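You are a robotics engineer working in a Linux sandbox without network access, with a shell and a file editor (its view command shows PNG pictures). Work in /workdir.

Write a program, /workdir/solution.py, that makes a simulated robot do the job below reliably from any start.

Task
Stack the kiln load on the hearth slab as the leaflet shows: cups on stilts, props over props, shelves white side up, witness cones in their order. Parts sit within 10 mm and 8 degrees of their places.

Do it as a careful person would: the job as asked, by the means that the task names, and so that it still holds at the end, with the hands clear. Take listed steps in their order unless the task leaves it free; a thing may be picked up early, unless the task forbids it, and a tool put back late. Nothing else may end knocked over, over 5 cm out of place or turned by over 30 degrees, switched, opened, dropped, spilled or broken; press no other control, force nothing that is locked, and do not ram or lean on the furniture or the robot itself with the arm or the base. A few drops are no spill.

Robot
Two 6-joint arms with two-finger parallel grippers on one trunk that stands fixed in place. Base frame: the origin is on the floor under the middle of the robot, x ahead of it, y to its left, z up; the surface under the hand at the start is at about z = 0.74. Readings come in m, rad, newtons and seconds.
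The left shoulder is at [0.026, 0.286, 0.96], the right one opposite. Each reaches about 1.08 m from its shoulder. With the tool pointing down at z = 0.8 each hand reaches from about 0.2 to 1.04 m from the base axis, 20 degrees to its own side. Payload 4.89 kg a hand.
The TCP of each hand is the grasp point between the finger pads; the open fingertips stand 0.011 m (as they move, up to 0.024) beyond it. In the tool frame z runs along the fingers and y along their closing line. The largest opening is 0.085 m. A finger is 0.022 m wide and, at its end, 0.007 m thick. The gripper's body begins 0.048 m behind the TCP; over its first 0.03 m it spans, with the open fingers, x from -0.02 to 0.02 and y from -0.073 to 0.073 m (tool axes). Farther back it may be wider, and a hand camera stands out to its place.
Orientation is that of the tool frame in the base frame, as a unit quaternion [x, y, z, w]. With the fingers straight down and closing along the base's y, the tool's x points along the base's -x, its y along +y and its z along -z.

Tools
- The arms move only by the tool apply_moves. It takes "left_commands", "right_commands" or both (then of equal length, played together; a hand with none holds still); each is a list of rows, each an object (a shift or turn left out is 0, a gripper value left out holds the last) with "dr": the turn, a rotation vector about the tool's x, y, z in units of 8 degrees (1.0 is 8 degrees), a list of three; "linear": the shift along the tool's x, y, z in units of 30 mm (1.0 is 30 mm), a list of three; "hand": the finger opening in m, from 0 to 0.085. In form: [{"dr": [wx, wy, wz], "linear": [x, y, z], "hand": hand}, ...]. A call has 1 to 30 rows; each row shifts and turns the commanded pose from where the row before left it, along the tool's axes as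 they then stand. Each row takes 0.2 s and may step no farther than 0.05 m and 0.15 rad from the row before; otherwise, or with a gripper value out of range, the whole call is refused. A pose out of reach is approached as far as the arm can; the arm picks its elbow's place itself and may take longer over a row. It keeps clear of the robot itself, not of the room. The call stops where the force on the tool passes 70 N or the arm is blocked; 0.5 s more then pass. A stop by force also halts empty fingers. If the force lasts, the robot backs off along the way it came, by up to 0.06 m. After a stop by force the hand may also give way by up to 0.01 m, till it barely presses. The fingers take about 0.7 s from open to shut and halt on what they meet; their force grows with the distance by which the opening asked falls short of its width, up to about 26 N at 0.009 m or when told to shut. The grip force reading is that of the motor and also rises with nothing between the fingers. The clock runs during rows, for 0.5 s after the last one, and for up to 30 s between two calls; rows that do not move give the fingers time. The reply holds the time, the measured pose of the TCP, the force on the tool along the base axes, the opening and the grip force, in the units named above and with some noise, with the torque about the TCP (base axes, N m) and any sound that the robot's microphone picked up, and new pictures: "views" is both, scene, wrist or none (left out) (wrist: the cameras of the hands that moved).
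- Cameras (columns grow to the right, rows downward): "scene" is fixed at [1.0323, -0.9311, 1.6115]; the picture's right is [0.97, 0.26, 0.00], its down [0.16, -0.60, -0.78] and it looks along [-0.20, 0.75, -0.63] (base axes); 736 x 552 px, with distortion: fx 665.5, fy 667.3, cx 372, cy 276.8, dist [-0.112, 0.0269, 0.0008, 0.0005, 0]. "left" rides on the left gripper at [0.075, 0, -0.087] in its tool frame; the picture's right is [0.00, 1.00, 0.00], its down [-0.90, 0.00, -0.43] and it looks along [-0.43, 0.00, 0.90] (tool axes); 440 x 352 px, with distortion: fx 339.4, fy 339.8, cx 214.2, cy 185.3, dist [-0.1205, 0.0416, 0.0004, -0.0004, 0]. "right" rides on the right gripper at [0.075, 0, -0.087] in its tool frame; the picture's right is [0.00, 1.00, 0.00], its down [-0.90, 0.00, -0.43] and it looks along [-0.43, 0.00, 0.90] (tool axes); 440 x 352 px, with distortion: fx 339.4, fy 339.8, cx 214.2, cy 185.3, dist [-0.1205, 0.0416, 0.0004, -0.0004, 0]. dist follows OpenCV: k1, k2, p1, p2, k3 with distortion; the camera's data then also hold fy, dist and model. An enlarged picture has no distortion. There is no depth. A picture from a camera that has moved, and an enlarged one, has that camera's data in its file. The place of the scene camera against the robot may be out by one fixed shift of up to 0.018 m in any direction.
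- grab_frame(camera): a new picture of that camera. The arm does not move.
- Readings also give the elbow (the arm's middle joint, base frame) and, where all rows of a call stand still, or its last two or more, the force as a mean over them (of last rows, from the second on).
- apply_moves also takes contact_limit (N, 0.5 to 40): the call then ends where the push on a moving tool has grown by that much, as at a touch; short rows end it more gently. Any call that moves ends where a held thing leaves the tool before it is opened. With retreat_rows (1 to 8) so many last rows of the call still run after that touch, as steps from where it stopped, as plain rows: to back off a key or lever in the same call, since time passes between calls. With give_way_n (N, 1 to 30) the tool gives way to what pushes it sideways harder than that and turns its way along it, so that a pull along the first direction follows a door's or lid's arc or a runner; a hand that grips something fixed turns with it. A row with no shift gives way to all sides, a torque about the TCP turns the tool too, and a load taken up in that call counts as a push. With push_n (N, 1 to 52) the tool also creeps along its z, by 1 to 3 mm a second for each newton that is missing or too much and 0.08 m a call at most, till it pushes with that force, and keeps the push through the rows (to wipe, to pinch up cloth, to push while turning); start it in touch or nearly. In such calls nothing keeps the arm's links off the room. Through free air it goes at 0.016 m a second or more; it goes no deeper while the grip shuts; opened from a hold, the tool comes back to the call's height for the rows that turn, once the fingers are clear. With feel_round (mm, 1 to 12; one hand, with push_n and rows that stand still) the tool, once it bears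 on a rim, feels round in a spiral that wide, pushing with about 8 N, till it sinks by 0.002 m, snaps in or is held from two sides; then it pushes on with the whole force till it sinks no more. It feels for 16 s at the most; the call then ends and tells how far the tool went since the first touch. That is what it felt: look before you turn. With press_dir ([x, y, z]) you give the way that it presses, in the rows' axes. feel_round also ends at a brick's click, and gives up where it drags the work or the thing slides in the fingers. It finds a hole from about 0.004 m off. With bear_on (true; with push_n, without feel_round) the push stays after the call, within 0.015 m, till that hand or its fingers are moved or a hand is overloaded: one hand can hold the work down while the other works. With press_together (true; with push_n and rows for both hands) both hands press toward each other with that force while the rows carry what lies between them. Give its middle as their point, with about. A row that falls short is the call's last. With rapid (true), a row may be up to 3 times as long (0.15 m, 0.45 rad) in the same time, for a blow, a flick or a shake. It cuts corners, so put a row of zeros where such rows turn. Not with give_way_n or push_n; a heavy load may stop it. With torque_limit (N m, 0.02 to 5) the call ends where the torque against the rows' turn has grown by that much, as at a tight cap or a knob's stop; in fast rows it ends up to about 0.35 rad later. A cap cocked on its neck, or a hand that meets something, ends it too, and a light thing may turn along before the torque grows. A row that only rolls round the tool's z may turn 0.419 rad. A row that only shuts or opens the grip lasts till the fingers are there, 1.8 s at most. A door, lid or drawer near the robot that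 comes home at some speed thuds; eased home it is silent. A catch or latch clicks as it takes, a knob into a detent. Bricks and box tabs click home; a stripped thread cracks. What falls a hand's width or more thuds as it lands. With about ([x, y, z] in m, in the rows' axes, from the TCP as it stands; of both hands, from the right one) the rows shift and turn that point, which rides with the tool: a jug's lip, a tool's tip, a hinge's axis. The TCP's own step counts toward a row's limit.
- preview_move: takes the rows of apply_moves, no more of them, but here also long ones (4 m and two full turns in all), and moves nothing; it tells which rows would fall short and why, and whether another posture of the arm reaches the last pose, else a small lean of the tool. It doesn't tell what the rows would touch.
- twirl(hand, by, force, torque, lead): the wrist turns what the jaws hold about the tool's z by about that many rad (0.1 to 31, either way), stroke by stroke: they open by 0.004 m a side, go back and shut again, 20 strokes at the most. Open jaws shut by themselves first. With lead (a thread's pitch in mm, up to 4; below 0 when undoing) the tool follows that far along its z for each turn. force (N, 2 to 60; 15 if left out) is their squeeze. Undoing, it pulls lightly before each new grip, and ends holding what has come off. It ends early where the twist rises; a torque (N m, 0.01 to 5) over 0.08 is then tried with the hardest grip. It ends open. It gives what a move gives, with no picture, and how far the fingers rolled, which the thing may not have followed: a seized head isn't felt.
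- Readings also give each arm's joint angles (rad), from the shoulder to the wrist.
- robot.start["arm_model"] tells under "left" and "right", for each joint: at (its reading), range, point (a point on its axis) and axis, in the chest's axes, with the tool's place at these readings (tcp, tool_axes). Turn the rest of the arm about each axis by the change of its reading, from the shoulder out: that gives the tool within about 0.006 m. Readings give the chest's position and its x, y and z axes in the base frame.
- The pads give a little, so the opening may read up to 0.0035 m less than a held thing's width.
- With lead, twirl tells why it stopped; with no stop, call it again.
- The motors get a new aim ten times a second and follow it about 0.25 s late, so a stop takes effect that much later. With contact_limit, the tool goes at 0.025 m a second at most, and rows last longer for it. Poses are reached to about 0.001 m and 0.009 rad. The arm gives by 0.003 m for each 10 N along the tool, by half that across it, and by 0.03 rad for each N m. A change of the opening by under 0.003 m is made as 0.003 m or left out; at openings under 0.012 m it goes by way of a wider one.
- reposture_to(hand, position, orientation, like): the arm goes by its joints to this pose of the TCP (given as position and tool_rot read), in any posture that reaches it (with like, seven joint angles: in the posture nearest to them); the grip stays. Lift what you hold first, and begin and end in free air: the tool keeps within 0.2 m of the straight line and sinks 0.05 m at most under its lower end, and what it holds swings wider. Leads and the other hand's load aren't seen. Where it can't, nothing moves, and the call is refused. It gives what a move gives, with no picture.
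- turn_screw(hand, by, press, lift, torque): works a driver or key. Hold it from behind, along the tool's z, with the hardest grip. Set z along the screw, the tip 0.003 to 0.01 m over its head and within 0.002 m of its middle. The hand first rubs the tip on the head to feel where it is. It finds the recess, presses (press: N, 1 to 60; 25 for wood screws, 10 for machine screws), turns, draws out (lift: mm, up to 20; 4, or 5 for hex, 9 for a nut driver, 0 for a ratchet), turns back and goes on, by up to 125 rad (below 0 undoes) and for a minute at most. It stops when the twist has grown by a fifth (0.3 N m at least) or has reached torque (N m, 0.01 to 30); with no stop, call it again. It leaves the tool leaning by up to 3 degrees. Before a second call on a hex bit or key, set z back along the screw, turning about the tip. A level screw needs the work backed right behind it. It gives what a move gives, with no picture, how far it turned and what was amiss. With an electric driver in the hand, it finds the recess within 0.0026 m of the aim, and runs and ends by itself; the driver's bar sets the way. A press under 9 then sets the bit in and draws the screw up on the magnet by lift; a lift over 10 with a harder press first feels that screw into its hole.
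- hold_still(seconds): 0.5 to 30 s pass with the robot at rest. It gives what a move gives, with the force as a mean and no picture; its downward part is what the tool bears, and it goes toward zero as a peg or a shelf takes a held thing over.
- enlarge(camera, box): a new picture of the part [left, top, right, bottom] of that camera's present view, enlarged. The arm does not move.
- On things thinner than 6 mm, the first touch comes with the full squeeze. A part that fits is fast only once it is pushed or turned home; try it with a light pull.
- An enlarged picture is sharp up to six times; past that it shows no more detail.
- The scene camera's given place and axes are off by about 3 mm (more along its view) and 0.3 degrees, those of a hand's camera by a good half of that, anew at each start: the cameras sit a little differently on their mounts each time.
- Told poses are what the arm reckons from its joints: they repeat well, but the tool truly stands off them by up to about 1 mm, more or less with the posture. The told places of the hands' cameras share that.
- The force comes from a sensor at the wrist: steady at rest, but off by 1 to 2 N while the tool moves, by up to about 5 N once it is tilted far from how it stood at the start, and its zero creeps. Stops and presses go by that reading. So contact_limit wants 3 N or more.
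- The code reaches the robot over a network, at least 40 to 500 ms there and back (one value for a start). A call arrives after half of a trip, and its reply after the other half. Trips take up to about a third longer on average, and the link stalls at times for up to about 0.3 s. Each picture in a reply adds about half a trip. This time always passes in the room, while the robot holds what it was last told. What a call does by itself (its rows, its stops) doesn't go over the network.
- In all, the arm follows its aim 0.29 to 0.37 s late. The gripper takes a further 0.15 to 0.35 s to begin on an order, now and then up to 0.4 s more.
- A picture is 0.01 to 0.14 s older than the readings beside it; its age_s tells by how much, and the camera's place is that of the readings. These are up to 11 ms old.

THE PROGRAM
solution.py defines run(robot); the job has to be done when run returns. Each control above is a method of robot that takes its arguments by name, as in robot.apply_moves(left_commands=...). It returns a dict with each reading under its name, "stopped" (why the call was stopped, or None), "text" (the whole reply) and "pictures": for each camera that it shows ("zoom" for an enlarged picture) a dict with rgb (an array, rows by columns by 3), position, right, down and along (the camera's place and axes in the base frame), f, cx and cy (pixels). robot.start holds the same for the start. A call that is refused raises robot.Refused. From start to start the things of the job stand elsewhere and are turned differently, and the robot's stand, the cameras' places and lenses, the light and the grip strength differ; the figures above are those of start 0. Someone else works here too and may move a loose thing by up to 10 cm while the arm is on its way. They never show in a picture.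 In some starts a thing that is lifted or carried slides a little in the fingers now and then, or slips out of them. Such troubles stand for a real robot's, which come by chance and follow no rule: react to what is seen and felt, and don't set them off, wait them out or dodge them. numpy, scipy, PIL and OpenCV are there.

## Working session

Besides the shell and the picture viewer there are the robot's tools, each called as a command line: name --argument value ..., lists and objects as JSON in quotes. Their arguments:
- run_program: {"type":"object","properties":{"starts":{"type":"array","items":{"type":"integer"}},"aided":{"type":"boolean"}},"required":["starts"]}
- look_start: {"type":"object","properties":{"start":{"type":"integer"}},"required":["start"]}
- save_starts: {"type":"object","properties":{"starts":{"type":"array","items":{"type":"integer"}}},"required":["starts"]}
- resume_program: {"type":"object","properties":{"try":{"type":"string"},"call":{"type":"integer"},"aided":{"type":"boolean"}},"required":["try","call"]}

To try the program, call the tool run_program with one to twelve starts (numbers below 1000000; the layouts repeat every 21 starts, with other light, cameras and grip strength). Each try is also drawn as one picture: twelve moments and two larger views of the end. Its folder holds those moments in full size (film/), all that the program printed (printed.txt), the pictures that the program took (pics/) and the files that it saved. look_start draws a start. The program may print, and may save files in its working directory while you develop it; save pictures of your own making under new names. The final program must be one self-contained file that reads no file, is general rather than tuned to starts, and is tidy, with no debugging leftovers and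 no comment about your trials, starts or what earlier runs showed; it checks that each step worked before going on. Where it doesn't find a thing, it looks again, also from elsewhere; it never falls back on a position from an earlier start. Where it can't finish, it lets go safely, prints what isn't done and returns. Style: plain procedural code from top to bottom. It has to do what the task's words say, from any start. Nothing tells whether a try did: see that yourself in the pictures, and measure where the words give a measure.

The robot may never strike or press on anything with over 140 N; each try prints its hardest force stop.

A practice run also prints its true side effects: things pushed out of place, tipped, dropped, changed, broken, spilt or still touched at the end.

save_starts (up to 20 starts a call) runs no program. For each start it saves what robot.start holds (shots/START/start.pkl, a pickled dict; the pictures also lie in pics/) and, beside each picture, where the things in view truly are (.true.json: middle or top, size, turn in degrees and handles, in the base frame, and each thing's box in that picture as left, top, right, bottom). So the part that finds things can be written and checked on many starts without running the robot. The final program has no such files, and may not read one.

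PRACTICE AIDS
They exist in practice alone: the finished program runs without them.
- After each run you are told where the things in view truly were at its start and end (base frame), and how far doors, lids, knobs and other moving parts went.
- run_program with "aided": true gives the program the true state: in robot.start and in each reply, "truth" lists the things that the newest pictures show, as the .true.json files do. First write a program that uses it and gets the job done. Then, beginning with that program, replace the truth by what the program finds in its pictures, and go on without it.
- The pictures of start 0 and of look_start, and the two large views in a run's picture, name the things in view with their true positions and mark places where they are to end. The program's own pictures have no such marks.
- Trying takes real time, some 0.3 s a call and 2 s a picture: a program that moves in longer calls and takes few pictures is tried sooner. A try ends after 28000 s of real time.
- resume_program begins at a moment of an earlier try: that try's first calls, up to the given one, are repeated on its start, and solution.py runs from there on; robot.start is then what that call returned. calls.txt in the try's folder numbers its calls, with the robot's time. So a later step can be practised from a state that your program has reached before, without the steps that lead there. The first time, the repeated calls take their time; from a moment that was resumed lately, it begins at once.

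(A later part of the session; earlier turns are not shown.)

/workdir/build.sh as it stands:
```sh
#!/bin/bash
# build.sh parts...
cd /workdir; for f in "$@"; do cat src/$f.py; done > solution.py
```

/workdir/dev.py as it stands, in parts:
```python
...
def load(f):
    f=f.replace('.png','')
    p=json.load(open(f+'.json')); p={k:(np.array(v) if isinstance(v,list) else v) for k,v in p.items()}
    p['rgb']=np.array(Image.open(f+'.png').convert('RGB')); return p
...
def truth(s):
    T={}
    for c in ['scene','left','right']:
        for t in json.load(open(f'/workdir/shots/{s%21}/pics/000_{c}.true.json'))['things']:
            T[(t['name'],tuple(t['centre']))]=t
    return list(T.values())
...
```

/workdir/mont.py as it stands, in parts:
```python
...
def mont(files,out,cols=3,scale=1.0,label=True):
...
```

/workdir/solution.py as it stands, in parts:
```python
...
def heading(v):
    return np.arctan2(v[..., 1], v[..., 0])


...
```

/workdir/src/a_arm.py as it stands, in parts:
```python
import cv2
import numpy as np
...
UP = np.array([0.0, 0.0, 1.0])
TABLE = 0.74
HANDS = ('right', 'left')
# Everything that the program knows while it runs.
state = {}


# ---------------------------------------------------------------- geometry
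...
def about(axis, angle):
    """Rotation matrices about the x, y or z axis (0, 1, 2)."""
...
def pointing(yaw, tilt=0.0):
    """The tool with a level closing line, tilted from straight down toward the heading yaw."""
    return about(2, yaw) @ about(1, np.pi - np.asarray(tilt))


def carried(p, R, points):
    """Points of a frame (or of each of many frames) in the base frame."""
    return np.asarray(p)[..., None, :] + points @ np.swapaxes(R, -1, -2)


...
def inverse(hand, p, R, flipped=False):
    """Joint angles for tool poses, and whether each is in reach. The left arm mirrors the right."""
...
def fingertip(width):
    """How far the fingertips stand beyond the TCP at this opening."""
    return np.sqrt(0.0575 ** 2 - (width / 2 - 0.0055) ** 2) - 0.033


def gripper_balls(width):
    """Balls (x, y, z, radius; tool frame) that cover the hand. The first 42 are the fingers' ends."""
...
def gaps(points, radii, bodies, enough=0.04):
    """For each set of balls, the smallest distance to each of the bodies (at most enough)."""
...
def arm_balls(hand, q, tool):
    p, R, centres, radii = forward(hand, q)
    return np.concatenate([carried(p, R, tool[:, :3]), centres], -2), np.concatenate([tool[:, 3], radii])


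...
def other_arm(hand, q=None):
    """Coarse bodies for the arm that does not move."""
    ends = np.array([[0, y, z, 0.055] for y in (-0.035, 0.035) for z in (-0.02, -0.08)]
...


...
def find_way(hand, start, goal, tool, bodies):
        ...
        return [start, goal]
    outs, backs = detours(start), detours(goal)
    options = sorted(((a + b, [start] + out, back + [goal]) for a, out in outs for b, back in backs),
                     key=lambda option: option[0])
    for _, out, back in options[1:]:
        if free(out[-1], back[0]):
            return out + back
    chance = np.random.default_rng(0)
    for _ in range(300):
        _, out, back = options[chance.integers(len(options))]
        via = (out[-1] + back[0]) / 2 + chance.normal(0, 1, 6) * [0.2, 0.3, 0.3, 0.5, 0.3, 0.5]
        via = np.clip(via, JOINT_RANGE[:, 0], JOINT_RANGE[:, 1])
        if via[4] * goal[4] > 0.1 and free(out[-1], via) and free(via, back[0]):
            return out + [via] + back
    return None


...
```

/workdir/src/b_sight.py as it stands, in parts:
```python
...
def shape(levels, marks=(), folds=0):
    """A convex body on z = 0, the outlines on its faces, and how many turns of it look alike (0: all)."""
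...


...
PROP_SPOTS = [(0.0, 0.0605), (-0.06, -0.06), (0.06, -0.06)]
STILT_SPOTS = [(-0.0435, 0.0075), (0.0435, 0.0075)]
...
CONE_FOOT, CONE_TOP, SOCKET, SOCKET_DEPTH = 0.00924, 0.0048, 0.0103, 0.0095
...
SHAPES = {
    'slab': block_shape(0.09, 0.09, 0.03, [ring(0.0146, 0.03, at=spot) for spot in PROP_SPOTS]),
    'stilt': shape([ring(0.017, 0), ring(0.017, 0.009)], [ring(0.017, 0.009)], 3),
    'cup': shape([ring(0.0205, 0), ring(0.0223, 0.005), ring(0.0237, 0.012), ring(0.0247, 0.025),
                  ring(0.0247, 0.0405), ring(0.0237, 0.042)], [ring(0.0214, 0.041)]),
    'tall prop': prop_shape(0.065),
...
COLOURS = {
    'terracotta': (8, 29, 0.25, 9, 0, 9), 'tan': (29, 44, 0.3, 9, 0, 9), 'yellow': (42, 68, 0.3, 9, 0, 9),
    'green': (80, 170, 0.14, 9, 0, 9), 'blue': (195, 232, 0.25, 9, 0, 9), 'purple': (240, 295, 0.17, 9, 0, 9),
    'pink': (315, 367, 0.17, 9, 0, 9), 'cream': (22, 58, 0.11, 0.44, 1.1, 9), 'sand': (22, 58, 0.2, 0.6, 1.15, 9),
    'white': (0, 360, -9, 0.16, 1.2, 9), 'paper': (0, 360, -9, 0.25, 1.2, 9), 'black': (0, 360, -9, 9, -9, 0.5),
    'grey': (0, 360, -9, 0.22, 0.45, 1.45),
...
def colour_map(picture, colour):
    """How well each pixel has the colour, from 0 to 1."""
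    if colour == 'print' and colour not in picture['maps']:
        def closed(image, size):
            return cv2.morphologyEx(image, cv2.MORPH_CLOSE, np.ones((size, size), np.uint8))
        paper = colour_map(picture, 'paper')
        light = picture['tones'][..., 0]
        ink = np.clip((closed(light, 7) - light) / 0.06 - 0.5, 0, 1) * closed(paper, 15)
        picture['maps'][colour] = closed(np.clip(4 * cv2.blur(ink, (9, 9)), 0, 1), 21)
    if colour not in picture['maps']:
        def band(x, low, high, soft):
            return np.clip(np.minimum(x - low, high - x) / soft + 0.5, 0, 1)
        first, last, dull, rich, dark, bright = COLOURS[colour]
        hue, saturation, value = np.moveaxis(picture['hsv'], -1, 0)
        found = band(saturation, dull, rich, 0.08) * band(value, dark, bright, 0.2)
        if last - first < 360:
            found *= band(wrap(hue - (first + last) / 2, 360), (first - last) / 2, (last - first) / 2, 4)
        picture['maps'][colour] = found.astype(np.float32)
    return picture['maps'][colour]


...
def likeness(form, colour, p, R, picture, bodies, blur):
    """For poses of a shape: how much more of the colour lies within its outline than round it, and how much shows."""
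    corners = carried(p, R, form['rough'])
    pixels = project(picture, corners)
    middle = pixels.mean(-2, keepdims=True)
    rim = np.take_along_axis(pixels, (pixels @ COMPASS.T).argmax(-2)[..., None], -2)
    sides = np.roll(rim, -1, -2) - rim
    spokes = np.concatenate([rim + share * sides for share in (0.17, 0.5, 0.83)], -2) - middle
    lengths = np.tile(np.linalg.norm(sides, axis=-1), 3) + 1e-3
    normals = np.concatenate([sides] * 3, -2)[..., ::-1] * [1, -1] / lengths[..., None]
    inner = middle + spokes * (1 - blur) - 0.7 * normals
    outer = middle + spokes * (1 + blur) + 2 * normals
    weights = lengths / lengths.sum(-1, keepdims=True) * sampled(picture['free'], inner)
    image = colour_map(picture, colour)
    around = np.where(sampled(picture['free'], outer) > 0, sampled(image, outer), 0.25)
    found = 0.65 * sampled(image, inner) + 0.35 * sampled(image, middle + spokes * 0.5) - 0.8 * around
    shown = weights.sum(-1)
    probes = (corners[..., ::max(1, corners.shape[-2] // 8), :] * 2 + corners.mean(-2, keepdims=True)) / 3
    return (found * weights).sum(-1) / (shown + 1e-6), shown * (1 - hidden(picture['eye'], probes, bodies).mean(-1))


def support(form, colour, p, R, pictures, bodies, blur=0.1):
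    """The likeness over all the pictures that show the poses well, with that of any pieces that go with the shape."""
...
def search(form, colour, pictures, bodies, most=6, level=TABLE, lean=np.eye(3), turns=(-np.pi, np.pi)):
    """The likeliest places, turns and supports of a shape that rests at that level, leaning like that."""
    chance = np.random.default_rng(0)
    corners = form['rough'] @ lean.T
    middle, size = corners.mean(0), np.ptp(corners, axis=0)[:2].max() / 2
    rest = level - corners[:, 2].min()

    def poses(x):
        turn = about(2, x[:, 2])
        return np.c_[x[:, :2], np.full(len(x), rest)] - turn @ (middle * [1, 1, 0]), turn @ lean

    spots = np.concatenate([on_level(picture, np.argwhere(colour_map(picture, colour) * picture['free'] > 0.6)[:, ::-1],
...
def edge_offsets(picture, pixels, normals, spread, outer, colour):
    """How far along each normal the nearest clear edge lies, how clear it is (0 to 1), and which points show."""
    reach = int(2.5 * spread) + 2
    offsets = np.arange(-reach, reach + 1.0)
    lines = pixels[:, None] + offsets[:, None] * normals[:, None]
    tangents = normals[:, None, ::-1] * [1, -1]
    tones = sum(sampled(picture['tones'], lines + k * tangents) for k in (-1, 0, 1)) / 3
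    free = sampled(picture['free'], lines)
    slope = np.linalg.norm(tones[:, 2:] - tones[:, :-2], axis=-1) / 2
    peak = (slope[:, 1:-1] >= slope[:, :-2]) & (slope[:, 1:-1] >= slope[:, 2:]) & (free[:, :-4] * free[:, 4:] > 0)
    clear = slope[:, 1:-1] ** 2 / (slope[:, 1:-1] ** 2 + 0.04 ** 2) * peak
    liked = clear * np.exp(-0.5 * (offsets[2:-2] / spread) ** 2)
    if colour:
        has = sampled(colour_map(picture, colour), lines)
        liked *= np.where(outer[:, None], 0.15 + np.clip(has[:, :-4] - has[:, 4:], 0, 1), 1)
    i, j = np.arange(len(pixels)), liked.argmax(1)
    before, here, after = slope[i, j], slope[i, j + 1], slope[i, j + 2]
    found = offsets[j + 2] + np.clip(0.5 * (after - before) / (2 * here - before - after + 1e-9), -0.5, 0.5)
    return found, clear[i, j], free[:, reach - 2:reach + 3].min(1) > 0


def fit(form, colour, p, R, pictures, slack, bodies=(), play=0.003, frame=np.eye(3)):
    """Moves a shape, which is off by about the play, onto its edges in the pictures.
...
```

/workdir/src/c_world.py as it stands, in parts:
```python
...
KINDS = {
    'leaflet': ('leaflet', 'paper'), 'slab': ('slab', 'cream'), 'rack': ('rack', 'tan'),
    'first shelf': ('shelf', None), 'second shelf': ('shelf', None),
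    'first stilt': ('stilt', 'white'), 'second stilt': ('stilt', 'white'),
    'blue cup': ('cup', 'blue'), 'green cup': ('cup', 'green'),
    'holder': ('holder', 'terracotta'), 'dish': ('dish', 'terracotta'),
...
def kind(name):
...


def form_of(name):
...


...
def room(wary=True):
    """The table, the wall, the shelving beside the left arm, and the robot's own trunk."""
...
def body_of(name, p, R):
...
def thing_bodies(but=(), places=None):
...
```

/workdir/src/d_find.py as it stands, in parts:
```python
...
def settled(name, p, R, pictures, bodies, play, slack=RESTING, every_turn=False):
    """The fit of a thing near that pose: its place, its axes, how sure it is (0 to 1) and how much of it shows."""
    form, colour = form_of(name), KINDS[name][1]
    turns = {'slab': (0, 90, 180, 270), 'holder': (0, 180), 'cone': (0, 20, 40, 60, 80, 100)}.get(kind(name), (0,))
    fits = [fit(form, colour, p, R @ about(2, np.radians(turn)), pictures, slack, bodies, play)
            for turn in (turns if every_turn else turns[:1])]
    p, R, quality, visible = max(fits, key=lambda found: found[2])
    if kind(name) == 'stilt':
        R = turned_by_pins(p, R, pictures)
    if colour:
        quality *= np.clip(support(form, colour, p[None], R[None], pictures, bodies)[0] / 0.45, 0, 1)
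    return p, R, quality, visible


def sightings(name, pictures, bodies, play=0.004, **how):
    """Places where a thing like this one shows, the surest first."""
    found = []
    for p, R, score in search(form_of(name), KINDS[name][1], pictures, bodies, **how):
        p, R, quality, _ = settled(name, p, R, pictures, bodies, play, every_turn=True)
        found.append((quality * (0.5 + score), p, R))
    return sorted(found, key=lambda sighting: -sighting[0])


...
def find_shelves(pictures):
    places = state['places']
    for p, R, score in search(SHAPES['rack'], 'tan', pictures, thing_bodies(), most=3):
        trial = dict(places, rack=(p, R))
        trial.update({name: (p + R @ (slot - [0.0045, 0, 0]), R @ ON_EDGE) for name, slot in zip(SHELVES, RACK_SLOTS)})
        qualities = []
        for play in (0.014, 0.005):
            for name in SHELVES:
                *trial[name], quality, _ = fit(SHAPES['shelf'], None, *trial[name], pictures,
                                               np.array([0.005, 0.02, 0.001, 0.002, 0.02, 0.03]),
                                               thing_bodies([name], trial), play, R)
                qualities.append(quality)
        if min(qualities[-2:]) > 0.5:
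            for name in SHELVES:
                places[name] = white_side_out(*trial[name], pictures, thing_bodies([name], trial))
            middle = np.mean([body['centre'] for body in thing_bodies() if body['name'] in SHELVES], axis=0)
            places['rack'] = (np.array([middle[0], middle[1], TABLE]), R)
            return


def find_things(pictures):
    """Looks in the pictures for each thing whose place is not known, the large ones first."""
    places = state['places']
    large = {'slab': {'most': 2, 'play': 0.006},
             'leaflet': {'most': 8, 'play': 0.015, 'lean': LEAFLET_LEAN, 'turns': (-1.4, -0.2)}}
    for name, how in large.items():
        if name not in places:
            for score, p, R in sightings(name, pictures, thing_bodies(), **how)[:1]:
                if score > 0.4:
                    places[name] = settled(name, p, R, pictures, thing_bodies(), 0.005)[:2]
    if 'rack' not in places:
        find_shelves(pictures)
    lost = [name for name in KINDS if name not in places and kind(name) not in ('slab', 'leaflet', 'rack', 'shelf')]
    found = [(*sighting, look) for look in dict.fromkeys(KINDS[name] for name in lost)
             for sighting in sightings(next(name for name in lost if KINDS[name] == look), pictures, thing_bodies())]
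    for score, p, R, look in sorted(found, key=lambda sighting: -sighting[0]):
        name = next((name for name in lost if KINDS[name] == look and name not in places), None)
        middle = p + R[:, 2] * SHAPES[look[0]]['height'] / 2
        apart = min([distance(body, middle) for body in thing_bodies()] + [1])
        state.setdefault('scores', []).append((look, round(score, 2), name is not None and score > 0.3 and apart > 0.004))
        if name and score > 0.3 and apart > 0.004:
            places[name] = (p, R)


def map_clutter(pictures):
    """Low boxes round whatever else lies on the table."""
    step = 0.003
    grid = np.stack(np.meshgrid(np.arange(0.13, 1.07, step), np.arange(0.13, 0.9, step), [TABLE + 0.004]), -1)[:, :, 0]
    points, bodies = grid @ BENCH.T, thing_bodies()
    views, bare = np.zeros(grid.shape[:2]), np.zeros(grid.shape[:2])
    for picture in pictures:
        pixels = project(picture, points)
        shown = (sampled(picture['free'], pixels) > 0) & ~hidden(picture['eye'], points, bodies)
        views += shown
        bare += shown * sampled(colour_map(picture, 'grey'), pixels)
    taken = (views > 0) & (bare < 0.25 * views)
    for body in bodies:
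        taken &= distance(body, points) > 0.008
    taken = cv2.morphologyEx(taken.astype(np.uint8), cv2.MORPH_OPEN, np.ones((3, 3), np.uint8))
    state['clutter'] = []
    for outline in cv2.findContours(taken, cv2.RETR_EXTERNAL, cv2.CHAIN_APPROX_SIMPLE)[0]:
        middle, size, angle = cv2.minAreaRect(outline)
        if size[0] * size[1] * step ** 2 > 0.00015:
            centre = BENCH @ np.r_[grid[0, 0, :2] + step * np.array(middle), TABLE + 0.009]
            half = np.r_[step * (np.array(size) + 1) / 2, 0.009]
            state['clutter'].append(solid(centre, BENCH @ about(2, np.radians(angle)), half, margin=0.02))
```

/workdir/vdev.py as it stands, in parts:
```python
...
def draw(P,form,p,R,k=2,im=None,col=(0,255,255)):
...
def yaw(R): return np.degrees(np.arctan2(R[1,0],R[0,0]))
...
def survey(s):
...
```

View /workdir/tmp/m.png

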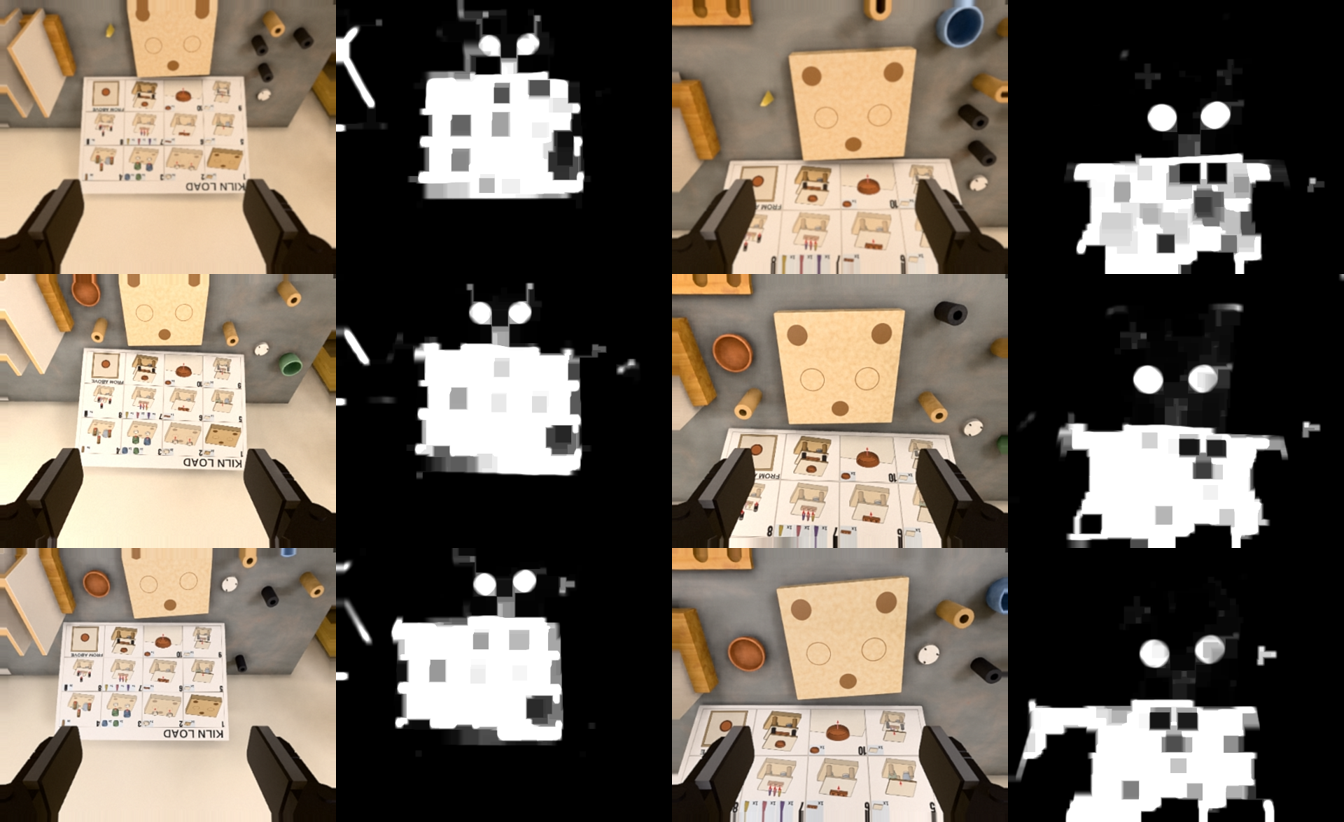

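```bash
cd /workdir; python3 - <<'E'
s=open('src/c_world.py').read()
s=s.replace("'leaflet': ('leaflet', 'paper')","'leaflet': ('leaflet', 'print')")
open('src/c_world.py','w').write(s)
s=open('src/b_sight.py').read()
s=s.replace("    if colour:\n        has =","    if colour in COLOURS:\n        has =")
open('src/b_sight.py','w').write(s)
s=open('src/d_find.py').read()
s=s.replace("'leaflet': {'most': 8,","'leaflet': {'most': 2,")
s=s.replace("np.arange(0.13, 1.07, step)","np.arange(0.15, 1.07, step)")
s=s.replace('''        quality *= np.clip(support(form, colour, p[None], R[None], pictures, bodies)[0] / 0.45, 0, 1)
''','''        quality *= np.clip(support(form, colour, p[None], R[None], pictures, bodies)[0] / 0.7, 0, 1.2)
''')
s=s.replace('''    for p, R, score in search(form_of(name), KINDS[name][1], pictures, bodies, **how):
        p, R, quality, _ = settled(name, p, R, pictures, bodies, play, every_turn=True)
        found.append((quality * (0.5 + score), p, R))
''','''    for p, R, _ in search(form_of(name), KINDS[name][1], pictures, bodies, **how):
        p, R, quality, _ = settled(name, p, R, pictures, bodies, play, every_turn=True)
        found.append((quality, p, R))
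''')
s=s.replace("pictures, thing_bodies())]\n    for score","pictures, thing_bodies(),\n                                       most=4 + 2 * list(KINDS.values()).count(look))]\n    for score")
open('src/d_find.py','w').write(s)
E
./build.sh a_arm b_sight c_world d_find z_t z_dev
time OMP_NUM_THREADS=1 python3 -c "exec(open('tmp/t1.py').read())"
```

```text
 0 30s missing ['leaflet'] bad [] white [0.9, 1.0] weakest white stilt 0.92; false tan tall prop 1.02; clutter 12
 1 32s missing [] bad [] white [1.0, 1.0] weakest black short prop 0.86; false black short prop 0.85; clutter 5
 2 27s missing [] bad [('second short prop', [466.0, 0.0])] white [0.9, 1.0] weakest white stilt 0.87; false black short prop 1.03; clutter 5
 3 29s missing [] bad [] white [0.9, 0.9] weakest white stilt 0.81; false purple cone 1.07; clutter 8
 4 28s missing [] bad [] white [0.8, 0.8] weakest tan tall prop 0.92; false tan tall prop 1.06; clutter 5
 5 27s missing [] bad [('second stilt', [2.0, 23.0])] white [1.0, 0.9] weakest white stilt 0.80; false tan tall prop 1.01; clutter 5
 6 28s missing [] bad [] white [0.9, 0.9] weakest white stilt 0.82; false pink cone 1.02; clutter 7
 7 29s missing [] bad [('second stilt', [2.0, 59.0])] white [0.9, 0.9] weakest white stilt 0.72; false yellow cone 1.08; clutter 5
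 8 27s missing ['leaflet'] bad [] white [1.0, 0.9] weakest terracotta dish 0.83; false yellow cone 0.97; clutter 9
 9 28s missing [] bad [] white [1.0, 1.0] weakest white stilt 0.87; false pink cone 0.97; clutter 7
10 29s missing [] bad [] white [0.9, 0.8] weakest white stilt 0.96; false tan tall prop 1.04; clutter 7
11 26s missing ['leaflet'] bad [] white [0.9, 1.0] weakest white stilt 0.84; false yellow cone 1.05; clutter 9
12 25s missing [] bad [] white [1.0, 1.0] weakest tan tall prop 0.95; false tan tall prop 1.08; clutter 8
13 23s missing [] bad [('slab', [6.0, -1.0]), ('yellow cone', [7.0, -2.0])] white [0.9, 1.0] weakest tan tall prop 0.79; false yellow cone 0.96; clutter 7
14 23s missing ['leaflet'] bad [] white [0.9, 1.0] weakest black short prop 0.84; false black short prop 1.03; clutter 9
15 24s missing [] bad [] white [0.9, 0.9] weakest white stilt 0.91; false purple cone 0.99; clutter 5
16 24s missing [] bad [] white [0.8, 0.9] weakest white stilt 0.79; false yellow cone 1.07; clutter 6
17 24s missing [] bad [] white [0.9, 0.8] weakest white stilt 0.83; false pink cone 1.06; clutter 7
18 25s missing [] bad [] white [1.0, 0.9] weakest white stilt 0.91; false black short prop 1.06; clutter 4
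19 25s missing [] bad [] white [1.0, 0.9] weakest white stilt 0.89; false pink cone 1.02; clutter 5
20 23s missing ['leaflet'] bad [('second stilt', [2.0, -57.0])] white [1.0, 0.9] weakest terracotta dish 0.87; false pink cone 1.05; clutter 13
real	4m51.551s
user	8m47.979s
sys	0m11.186s
```

```bash
cd /workdir; cat > tmp/t2.py <<'E'
from vdev import *
ims=[]
for s in (0,8,11,14,20):
    P=survey(s); S.state['places']={'slab':pickle.load(open(f'tmp/world{s}.pkl','rb'))['places']['slab']}
    B=S.thing_bodies()
    for p,R,sc in S.search(S.SHAPES['leaflet'],'print',P,B,most=2,lean=S.LEAFLET_LEAN,turns=(-1.4,-.2)):
        o=[sc,p@S.BENCH,yaw(R)]
        im=draw(P[3],S.SHAPES['leaflet'],p,R,1)
        for play in (.015,.005):
            p,R,q,v=S.fit(S.SHAPES['leaflet'],'print',p,R,P,S.RESTING,B,play); o+=[q,S.support(S.SHAPES['leaflet'],'print',p[None],R[None],P,B)]
        print(s,*o,p@S.BENCH,yaw(R))
        ims.append(draw(P[3],S.SHAPES['leaflet'],p,R,1,im,(255,0,0)))
mont(ims,'tmp/m.png',4,0.7)
W=pickle.load(open('tmp/world2.pkl','rb'))['places']
print({n:W[n][0] for n in W if 'short' in n}, [t['centre'] for t in truth(2) if 'short' in t['name']])
E
python3 - < tmp/t2.py
```

```text
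0 0.4311039064063334 [0.5043 0.7892 0.8724] -57.723126476398306 0.2021257877261119 [0.5086] 0.2026511303114104 [0.5082] [0.5035 0.7835 0.8726] -55.638195667254806
0 0.34195242929721437 [0.6411 0.8943 0.8724] -6.317144690087827 0.2168226024095491 [0.3963] 0.2077528762060316 [0.3966] [0.6399 0.8885 0.8724] -5.18137165477964
8 0.3427290310053112 [0.5028 0.8294 0.8724] -60.42087902122946 0.19659285392029244 [0.4431] 0.26959674351652446 [0.4788] [0.4961 0.8173 0.8724] -49.63424301420329
8 0.34172119934474765 [0.6263 0.7234 0.8724] -21.72203690124937 0.12919785973114234 [0.3835] 0.12053117757446145 [0.397] [0.6246 0.733  0.8724] -20.42753706915014
11 0.4174001008515381 [0.5183 0.8383 0.8724] -66.37765719522052 0.21516970100461677 [0.4861] 0.21688434192423597 [0.4822] [0.5259 0.8253 0.8723] -66.05148172013693
11 0.3754717802397938 [0.6264 0.7628 0.8724] -7.093986471853502 0.18984087178618372 [0.4562] 0.1968406333740022 [0.449] [0.6195 0.7665 0.8716] -5.774750716240678
14 0.4263712587742798 [0.5539 0.7696 0.8724] -60.498882164261026 0.25106393242019676 [0.5101] 0.26660903062299257 [0.4698] [0.5562 0.757  0.8724] -60.76683367847994
14 0.31787011487691375 [0.6648 0.8285 0.8724] -19.143180180842258 0.1991470441582928 [0.3938] 0.20092159503140108 [0.3989] [0.6591 0.8209 0.8719] -19.67603902897101
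20 0.3489092906290542 [0.5692 0.773  0.8724] -30.690935567422997 0.26022446069160166 [0.47] 0.25565784997772006 [0.4695] [0.5675 0.773  0.8724] -29.927764426856896
20 0.2913243976668239 [0.4425 0.7955 0.8724] -75.83605460149846 0.2248491749507328 [0.3384] 0.2304322543129372 [0.3385] [0.4428 0.7918 0.8721] -75.7247529153711
{'first short prop': array([0.586 , 0.0068, 0.7392]), 'second short prop': array([0.7725, 0.4332, 0.7391]), 'third short prop': array([0.5264, 0.032 , 0.7393])} [[0.526, 0.031, 0.765], [0.586, 0.006, 0.765]]
```

View /workdir/tmp/m.png

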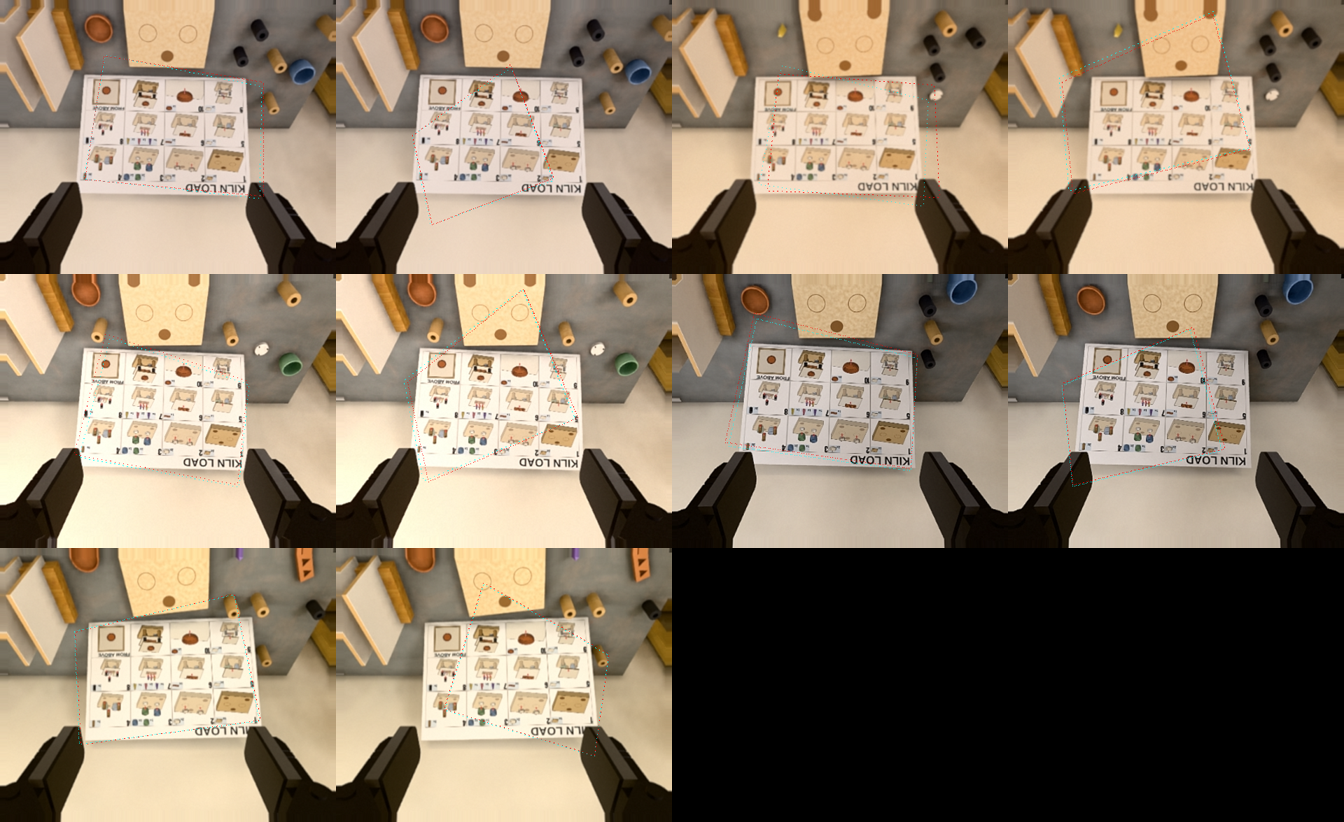

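```bash
cd /workdir; python3 - <<'E'
s=open('src/b_sight.py').read()
s=s.replace('''        picture['maps'][colour] = closed(np.clip(4 * cv2.blur(ink, (9, 9)), 0, 1), 21)
''','''        ink = closed(np.clip(4 * cv2.blur(ink, (9, 9)), 0, 1), 31)
        picture['maps'][colour] = np.maximum(ink, cv2.dilate(ink, np.ones((13, 13), np.uint8)) * paper)
''')
open('src/b_sight.py','w').write(s)
E
./build.sh a_arm b_sight c_world d_find z_t z_dev
cat > tmp/t2.py <<'E'
from vdev import *
from multiprocessing import Pool
cv2.setNumThreads(1)
def one(s):
    P=survey(s); S.state['places']={'slab':pickle.load(open(f'tmp/world{s}.pkl','rb'))['places']['slab']}
    B=S.thing_bodies(); o=[s]
    for p,R,sc in S.search(S.SHAPES['leaflet'],'print',P,B,most=1,lean=S.LEAFLET_LEAN,turns=(-1.4,-.2)):
        o+=[round(sc,2),p@S.BENCH,round(yaw(R))]
        for play in (.015,.005):
            p,R,q,v=S.fit(S.SHAPES['leaflet'],'print',p,R,P,S.RESTING,B,play); o+=[round(q,2),S.support(S.SHAPES['leaflet'],'print',p[None],R[None],P,B)]
        o+=[p@S.BENCH,round(yaw(R))]
    return o
with Pool(2) as p:
    for o in p.imap(one,range(21)): print(*o)
E
OMP_NUM_THREADS=1 python3 -c "exec(open('tmp/t2.py').read())"
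```

```text
0 0.46 [0.5495 0.8053 0.8724] -48 0.74 [0.5733] 0.74 [0.5726] [0.5497 0.8038 0.8743] -46
1 0.44 [0.545  0.8053 0.8724] -47 0.78 [0.585] 0.78 [0.5847] [0.5499 0.8044 0.8726] -45
2 0.46 [0.5257 0.785  0.8724] -43 0.83 [0.5708] 0.84 [0.5713] [0.5265 0.7903 0.8742] -44
3 0.44 [0.5595 0.7996 0.8724] -43 0.83 [0.5846] 0.82 [0.5818] [0.5649 0.8066 0.8709] -43
4 0.43 [0.5839 0.7819 0.8724] -56 0.4 [0.559] 0.82 [0.5354] [0.5987 0.8005 0.8738] -47
5 0.42 [0.5595 0.7958 0.8724] -43 0.72 [0.5692] 0.79 [0.5645] [0.5503 0.8052 0.8776] -45
6 0.59 [0.5197 0.7711 0.8724] -37 0.83 [0.6183] 0.85 [0.6183] [0.5182 0.7738 0.8764] -37
7 0.48 [0.5838 0.804  0.8724] -45 0.78 [0.5659] 0.79 [0.5649] [0.5807 0.8079 0.8741] -45
8 0.47 [0.5458 0.808  0.8724] -48 0.72 [0.5483] 0.71 [0.5492] [0.5499 0.8091 0.87  ] -45
9 0.43 [0.5612 0.8531 0.8724] -45 0.21 [0.5484] 0.22 [0.5494] [0.5531 0.8523 0.8722] -47
10 0.5 [0.5503 0.8063 0.8724] -40 0.76 [0.631] 0.76 [0.6305] [0.5403 0.8049 0.8727] -42
11 0.46 [0.5499 0.8001 0.8724] -49 0.8 [0.5498] 0.79 [0.5503] [0.5532 0.8044 0.8716] -47
12 0.45 [0.5453 0.7988 0.8724] -47 0.87 [0.57] 0.88 [0.5705] [0.5507 0.8049 0.8752] -45
13 0.46 [0.5403 0.7984 0.8724] -50 0.77 [0.5605] 0.77 [0.561] [0.544  0.7985 0.8722] -48
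14 0.4 [0.6194 0.7236 0.8724] -18 0.25 [0.4271] 0.26 [0.4193] [0.6137 0.7393 0.8719] -16
15 0.49 [0.5464 0.8147 0.8724] -49 0.78 [0.6164] 0.78 [0.6176] [0.5544 0.8073 0.8718] -45
16 0.46 [0.5512 0.8    0.8724] -44 0.81 [0.645] 0.83 [0.6404] [0.5437 0.7998 0.8767] -46
17 0.47 [0.5576 0.8068 0.8724] -46 0.78 [0.5715] 0.78 [0.5704] [0.5516 0.8054 0.8748] -45
18 0.51 [0.5939 0.8026 0.8724] -47 0.87 [0.5585] 0.88 [0.5571] [0.5993 0.8055 0.8767] -45
19 0.48 [0.6122 0.7913 0.8724] -42 0.59 [0.5654] 0.83 [0.577] [0.606  0.8021 0.8734] -45
20 0.53 [0.5263 0.7942 0.8724] -44 0.8 [0.5797] 0.8 [0.5797] [0.5315 0.7908 0.8725] -43
```

```bash
cd /workdir; python3 - <<'E'
s=open('src/b_sight.py').read()
s=s.replace('''        ink = closed(np.clip(4 * cv2.blur(ink, (9, 9)), 0, 1), 31)
        picture['maps'][colour] = np.maximum(ink, cv2.dilate(ink, np.ones((13, 13), np.uint8)) * paper)
''','''        ink = closed(np.clip(8 * cv2.blur(ink, (9, 9)) - 0.6, 0, 1), 41)
        ink = np.maximum(ink, cv2.dilate(ink, np.ones((13, 13), np.uint8)) * paper)
        picture['maps'][colour] = cv2.blur(ink, (9, 9))
''')
s=s.replace("    chance = np.random.default_rng(0)\n    corners = form['rough'] @ lean.T","    corners = form['rough'] @ lean.T")
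s=s.replace("for share in (0.17, 0.5, 0.83)], -2) - middle\n    lengths = np.tile(np.linalg.norm(sides, axis=-1), 3) + 1e-3\n    normals = np.concatenate([sides] * 3, -2)","for share in (np.arange(n) + 0.5) / n], -2) - middle\n    lengths = np.tile(np.linalg.norm(sides, axis=-1), n) + 1e-3\n    normals = np.concatenate([sides] * n, -2)")
s=s.replace("    sides = np.roll(rim, -1, -2) - rim\n","    sides, n = np.roll(rim, -1, -2) - rim, 3 if form['radius'] < 0.1 else 7\n")
open('src/b_sight.py','w').write(s)
s=open('src/a_arm.py').read()
s=s.replace("state = {}\n","state = {}\nchance = np.random.default_rng(0)\n",1).replace("    chance = np.random.default_rng(0)\n    for _ in range(300)","    for _ in range(300)")
open('src/a_arm.py','w').write(s)
E
./build.sh a_arm b_sight c_world d_find z_t z_dev
OMP_NUM_THREADS=1 python3 -c "exec(open('tmp/t2.py').read())"
```

```text
0 0.43 [0.5378 0.8024 0.8724] -52 0.74 [0.5702] 0.74 [0.5701] [0.5496 0.8038 0.8743] -46
1 0.43 [0.5422 0.8018 0.8724] -47 0.78 [0.5868] 0.78 [0.5869] [0.5499 0.8044 0.8726] -45
2 0.42 [0.5277 0.7865 0.8724] -42 0.83 [0.5351] 0.84 [0.537] [0.5265 0.7903 0.8742] -44
3 0.45 [0.5593 0.8082 0.8724] -47 0.83 [0.5836] 0.82 [0.5813] [0.5649 0.8066 0.8708] -43
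4 0.4 [0.5865 0.7899 0.8724] -55 0.82 [0.5568] 0.82 [0.5568] [0.5988 0.8006 0.8737] -47
5 0.47 [0.5496 0.8034 0.8724] -45 0.72 [0.5608] 0.79 [0.5635] [0.5503 0.8053 0.8776] -45
6 0.55 [0.5165 0.7751 0.8724] -37 0.83 [0.6297] 0.85 [0.6343] [0.5182 0.7738 0.8764] -37
7 0.46 [0.5748 0.8098 0.8724] -47 0.78 [0.5696] 0.79 [0.5723] [0.5807 0.8079 0.8741] -45
8 0.4 [0.5445 0.8194 0.8724] -49 0.72 [0.5409] 0.71 [0.54] [0.5499 0.8092 0.87  ] -45
9 0.48 [0.5461 0.8041 0.8724] -46 0.79 [0.5848] 0.79 [0.586] [0.5512 0.8047 0.8727] -44
10 0.48 [0.54   0.8062 0.8724] -42 0.76 [0.6251] 0.76 [0.6255] [0.5403 0.8049 0.8727] -42
11 0.42 [0.5458 0.7943 0.8724] -52 0.8 [0.5366] 0.79 [0.5365] [0.5532 0.8043 0.8716] -47
12 0.47 [0.5506 0.8023 0.8724] -46 0.87 [0.5851] 0.88 [0.5873] [0.5507 0.8049 0.8752] -45
13 0.46 [0.5409 0.7922 0.8724] -50 0.77 [0.5569] 0.77 [0.5569] [0.544  0.7984 0.8722] -48
14 0.43 [0.5653 0.7886 0.8724] -51 0.84 [0.5514] 0.84 [0.5513] [0.5671 0.7937 0.8723] -48
15 0.48 [0.5465 0.8087 0.8724] -48 0.78 [0.6115] 0.78 [0.6119] [0.5544 0.8073 0.8718] -45
16 0.49 [0.5383 0.7992 0.8724] -49 0.81 [0.662] 0.83 [0.6619] [0.5437 0.7998 0.8767] -46
17 0.48 [0.5512 0.8079 0.8724] -46 0.78 [0.5992] 0.78 [0.602] [0.5516 0.8054 0.8748] -45
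18 0.45 [0.5972 0.8074 0.8724] -46 0.87 [0.5855] 0.88 [0.5867] [0.5993 0.8055 0.8767] -45
19 0.47 [0.6046 0.804  0.8724] -46 0.83 [0.5992] 0.83 [0.5991] [0.6059 0.8021 0.8735] -45
20 0.38 [0.5315 0.811  0.8724] -37 0.8 [0.541] 0.8 [0.5416] [0.5315 0.7908 0.8725] -43
```

```bash
cd /workdir; cp solution.py tmp/sol_t1.py; (OMP_NUM_THREADS=1 python3 -c "exec(open('tmp/t1.py').read())" > tmp/t1.out 2>&1 &) ; cat calib.py | head -60; python3 - <<'E'
import pickle,numpy as np
np.set_printoptions(precision=3,suppress=True,linewidth=200)
import solution as S
for s in range(21):
    W=pickle.load(open(f'tmp/world{s}.pkl','rb'))['places']
    p,R=W['slab']; r,Rr=W['rack']
    print(s,p[:2],round(np.degrees(S.heading(R[:,0]))),'R %.3f L %.3f'%(np.hypot(*(p[:2]-[.06,-.42])),np.hypot(*(p[:2]-[.06,.42]))),'rack',r[:2],round(np.degrees(S.heading(W['first shelf'][1][:,2]))),'%.3f'%np.hypot(*(r[:2]-[.06,-.42])))
E
```

```text
from vdev import *
from scipy.optimize import least_squares
def calib(make,x0,items,slack,show=None,sp=(6,4,3,2,2,1.5)):
    """items: list of (p,R,[pics]); alternate pose fit and shape update"""
    x=np.array(x0,float); items=[[np.array(i[0],float),i[1],i[2]] for i in items]
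    for spread in sp:
        F=make(x); obs=[]
        for it in items:
            it[0],it[1]=S.fit(F,it[0],it[1],it[2],slack,(spread,)*3)[:2]
            for P in it[2]:
                pts,n,o=S.edge_points(F,it[0],it[1],P); px=S.project(P,S.carried(it[0],it[1],pts))
                f,c,sh=S.edge_offsets(P,px,n,spread); k=c>.3
                obs.append((it,P,(px+f[:,None]*n)[k],o[k]))
        def dist(path,Q):
            A,B=path,np.roll(path,-1,0); d=B-A; t=np.clip(((Q[:,None]-A)*d).sum(-1)/((d*d).sum(-1)+1e-12),0,1)
            D=Q[:,None]-A-t[...,None]*d; i=(D**2).sum(-1).argmin(1); j=np.arange(len(Q))
            return np.linalg.norm(D[j,i],axis=1)*np.sign(D[j,i,0]*d[i,1]-D[j,i,1]*d[i,0])
        def res(v):
            F=make(v[:len(x)]); r=[]
            for it,P,Q,o in obs:
                k=[i is it for i in items].index(True); dv=v[len(x)+6*k:len(x)+6*k+6]*slack
                p,R=it[0]+dv[:3],S.turn_matrix(dv[3:])@it[1]
                px=S.project(P,S.carried(p,R,F['corners'])); h=px[cv2.convexHull(px.astype(np.float32),returnPoints=False)[:,0]]
                r.append(dist(h,Q[o]))
                if (~o).any():
                    D=np.array([dist(S.project(P,S.carried(p,R,m)),Q[~o]) for m in F['marks']]); r.append(D[np.abs(D).argmin(0),np.arange(D.shape[1])])
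            return np.r_[np.concatenate(r),v[len(x):],(v[:len(x)]-x0)/3]
        o=least_squares(res,np.r_[x,np.zeros(6*len(items))],loss='soft_l1',f_scale=.7,max_nfev=15,x_scale=1)
        x=o.x[:len(x)]
        for k,it in enumerate(items):
            dv=o.x[len(x)+6*k:len(x)+6*k+6]*slack; it[0],it[1]=it[0]+dv[:3],S.turn_matrix(dv[3:])@it[1]
    print('params',x.round(2),'med res',np.median(np.abs(o.fun)).round(2),[(it[0].round(4),round(yaw(it[1]),1)) for it in items])
    return [draw(P,make(x),it[0],it[1],1) for it in items for P in it[2]]
0 [0.8063 0.0397] -46 R 0.877 L 0.838 rack [ 1.0117 -0.1269] 135 0.996
1 [0.8075 0.0678] -44 R 0.893 L 0.826 rack [ 1.0176 -0.1266] 137 1.002
2 [0.8061 0.0294] -45 R 0.871 L 0.842 rack [ 1.0616 -0.1317] 141 1.042
3 [0.7785 0.0628] -50 R 0.866 L 0.802 rack [ 1.0123 -0.1595] 122 0.987
4 [0.8014 0.0426] -127 R 0.874 L 0.832 rack [ 1.0373 -0.1611] 106 1.011
5 [0.8153 0.0635] -43 R 0.897 L 0.835 rack [ 1.0067 -0.1345] 137 0.989
6 [0.778  0.0029] -43 R 0.833 L 0.830 rack [ 1.0306 -0.1276] 128 1.014
7 [0.8069 0.0276] -45 R 0.871 L 0.844 rack [ 1.0185 -0.1439] 130 0.997
8 [0.8172 0.0682] -43 R 0.901 L 0.835 rack [ 1.0419 -0.1293] 135 1.024
9 [0.7719 0.0618] -43 R 0.860 L 0.797 rack [ 1.0285 -0.1347] 135 1.010
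10 [0.7963 0.0324] -50 R 0.864 L 0.832 rack [ 0.9571 -0.0807] 126 0.959
11 [0.8204 0.0393] -44 R 0.888 L 0.850 rack [ 1.0094 -0.1631] 141 0.984
12 [0.7952 0.058 ] -31 R 0.877 L 0.820 rack [ 1.0383 -0.1582] 133 1.013
13 [0.8002 0.0263] -46 R 0.864 L 0.838 rack [ 1.0318 -0.1652] 152 1.005
14 [0.8045 0.0269] -45 R 0.868 L 0.842 rack [ 1.0204 -0.1737] 130 0.991
15 [0.8105 0.0114] -45 R 0.866 L 0.855 rack [ 1.0415 -0.1417] 130 1.020
16 [0.7532 0.0028] -136 R 0.812 L 0.809 rack [ 1.0448 -0.1644] 120 1.017
17 [0.8068 0.0259] -45 R 0.870 L 0.844 rack [ 0.9889 -0.1024] 120 0.982
18 [ 0.8478 -0.0039] -35 R 0.891 L 0.895 rack [ 1.0717 -0.1761] 150 1.041
19 [0.8109 0.0426] -41 R 0.882 L 0.840 rack [ 1.0206 -0.1475] 136 0.999
20 [0.8044 0.0342] -38 R 0.872 L 0.838 rack [ 1.0384 -0.1286] 138 1.021
```

```bash
cd /workdir; cat > src/e_plan.py <<'E'


# ---------------------------------------------------------------- planning

# The leaflet's steps in their order: each part's place on the slab (the slab's frame, from its underside).
LOAD = {
    'first stilt': (*STILT_SPOTS[0], 0.03), 'second stilt': (*STILT_SPOTS[1], 0.03),
    'blue cup': (*STILT_SPOTS[0], 0.043), 'green cup': (*STILT_SPOTS[1], 0.043),
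    'first tall prop': (*PROP_SPOTS[0], 0.03), 'second tall prop': (*PROP_SPOTS[1], 0.03),
    'third tall prop': (*PROP_SPOTS[2], 0.03),
    'first shelf': (0, 0, 0.095), 'holder': (0, -0.0115, 0.104),
    'yellow cone': (-0.027, -0.0115, 0.107), 'pink cone': (0, -0.0115, 0.107), 'purple cone': (0.027, -0.0115, 0.107),
    'first short prop': (*PROP_SPOTS[0], 0.104), 'second short prop': (*PROP_SPOTS[1], 0.104),
    'third short prop': (*PROP_SPOTS[2], 0.104),
    'second shelf': (0, 0, 0.154), 'dish': (0, -0.01, 0.163),
}
# How each kind is held: its width, the heights of the fingers' lowest corner and of their contact,
# how far the grip is told to shut past the width, and the degrees between the turns that suit it.
GRIPS = {
    'stilt': (0.034, 0.0025, 0.006, 0.009, 15), 'cup': (0.0494, 0.014, 0.031, 0.006, 15),
    'tall prop': (0.026, 0.028, 0.046, 0.01, 15), 'short prop': (0.026, 0.015, 0.033, 0.01, 15),
    'holder': (0.027, 0.003, 0.007, 0.01, 180), 'cone': (1.5 * CONE_FOOT, 0.005, 0.008, 0.01, 60),
    'dish': (0.0584, 0.005, 0.019, 0.007, 15), 'shelf': (0.009, 0, 0, 0.009, 90),
}
SPARE = 0.014
TUCKED = np.array([0.3, -0.9, 2.0, 1.1, 1.57, 0.3])


def goal_of(name):
    p, R = state['places']['slab']
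    return p + R @ LOAD[name], R


def open_width(name):
    return GRIPS[kind(name)][0] + SPARE


def joined(p, R, q, S):
    """The pose (q, S), given in the frame (p, R), in the base frame."""
    return p + np.einsum('...ij,...j->...i', R, q), R @ S


def inverted(p, R):
    return -R.T @ p, R.T


def grasps(name):
    """Tool poses in a thing's frame, by kind of grasp and by turn round the thing, and what each kind costs."""
    width, low, contact, _, step = GRIPS[kind(name)]
    turns = about(2, np.radians(np.arange(0, 360, step)))
    found = []
    if kind(name) == 'shelf':
        for aside, skew, side in product(np.arange(-4, 5) * 0.012, np.radians(np.arange(-40, 41, 10)), (-1, 1)):
            R = pointing(np.pi / 2 + skew, np.pi / 2) @ about(2, side * np.pi / 2)
            depth = min(0.011, 0.016 - 0.02 * np.tan(abs(skew)))
            found.append(([aside, -0.08, width / 2] + depth * R[:, 2], R, (aside / 0.03) ** 2 + skew ** 2))
    else:
        for tilt in np.radians([0, 12, -12, 24, -24, 35, -35, 45, -45, 55, -55, 65, -65]):
            R, height = pointing(0.0, tilt), low + 0.011 * np.sin(abs(tilt))
            past = max((contact - height) * np.tan(abs(tilt)), min(0.008, 0.013 * abs(tilt)))
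            found.append(([np.sign(tilt) * past, 0, height] - fingertip(width) * R[:, 2], R, 0.8 * tilt ** 2))
    p, R, cost = (np.array(column) for column in zip(*found))
    p, R = joined(0, turns, p[:, None], R[:, None])
    if kind(name) == 'cone':
        p += CONE_FOOT / 4 * turns[..., 1] * np.resize([1, -1], len(turns))[:, None]
    return p, R, cost


def held_balls(name, p, R):
    """Small balls all through a thing that has this pose in the tool frame."""
    body = body_of(name, np.zeros(3), np.eye(3))
    points = np.array(list(product(*(np.linspace(-h, h, int(h / 0.01) + 2) for h in body['half']))))
    if body['round']:
        points[:, :2] /= np.maximum(1, np.hypot(*points[:, :2].T) / body['half'][0])[:, None]
    return np.c_[carried(p, R, points + body['centre']), np.full(len(points), 0.001)]


def stance_costs(hand, p, R, flipped, width, bodies):
    """What it costs to reach tool poses along the fingers and to leave them upward, and which bodies are in the way."""
    shifts = [0.004 * UP, 0.004 * UP - 0.03 * R[..., 2], -0.07 * R[..., 2], 0.025 * UP, 0.05 * UP]
    q, ok = inverse(hand, np.stack([p + shift for shift in shifts], -2), R[..., None, :, :], flipped)
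    ok = ok.all(-1)
    least = np.zeros(ok.shape + (len(bodies),))
    if ok.any():
        least[ok] = gaps(*arm_balls(hand, q[ok], gripper_balls(width)), bodies, 0.02).min(-2)
    strain = np.stack([0.6 - q[..., 2], 0.55 - np.abs(q[..., 4]), np.abs(q[..., 5]) - 2.6, np.abs(q[..., 4]) - 2.5])
    cost = 6 * (np.maximum(strain, 0) ** 2).max(-1).sum(0) + 2 * ((1 - np.maximum(least, 0) / 0.02) ** 2).sum(-1)
    loose = np.array([body.get('loose', False) for body in bodies])
    blocked = least < 0.0045
    return np.where(ok & ~(blocked & ~loose).any(-1), cost + 8 * blocked.sum(-1), np.inf), blocked


def plans(name, goal, places, hands=HANDS):
    """Ways to take a thing from its place to the goal, the cheapest first.

    A plan names the loose things that would have to be moved out of its way.
    """
    p, R, cost = grasps(name)
    turns = p.shape[1]
    period = max(1, turns // (form_of(name)['folds'] or turns))
    alike = (np.arange(turns)[:, None] - np.arange(turns)) % period == 0
    found = []
    for hand in hands:
        bodies = room() + other_arm(hand, TUCKED) + state['clutter'] + thing_bodies([name], places)
        for body in bodies:
            body['loose'] = body.get('name') in LOAD and kind(body['name']) != 'shelf' and body['centre'][2] < TABLE + 0.034
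        ends, costs, blocked = [], [], []
        for origin, axes in (places[name], goal):
            flipped = kind(name) == 'shelf' and axes[2, 2] > 0.7
            ends.append((*joined(origin + (kind(name) == 'cone' and origin[2] > TABLE + 0.01) * 0.006 * UP, axes, p, R), flipped))
            for column, value in zip((costs, blocked), stance_costs(hand, *ends[-1], open_width(name), bodies)):
                column.append(value)
        total = cost[:, None, None] + costs[0][:, :, None] + costs[1][:, None] + np.where(alike, 0.3 * (hand == 'left'), np.inf)
        for k, i, j in zip(*np.unravel_index(np.argsort(total, axis=None)[:12], total.shape)):
            if np.isfinite(total[k, i, j]):
                found.append({'cost': total[k, i, j], 'hand': hand, 'grasp': (p[k, i], R[k, i]),
                              'take': (ends[0][0][k, i], ends[0][1][k, i], ends[0][2]),
                              'leave': (ends[1][0][k, j], ends[1][1][k, j], ends[1][2]),
                              'blockers': [bodies[n]['name'] for n in np.flatnonzero(blocked[0][k, i] | blocked[1][k, j])]})
    return sorted(found, key=lambda plan: plan['cost'])
E
sed -i 's/^import cv2$/from itertools import product\n\nimport cv2/' src/a_arm.py
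sed -i '/^TUCKED = /d' src/z_t.py
sleep 200; cat tmp/t1.out
```

```text
(no output)
```

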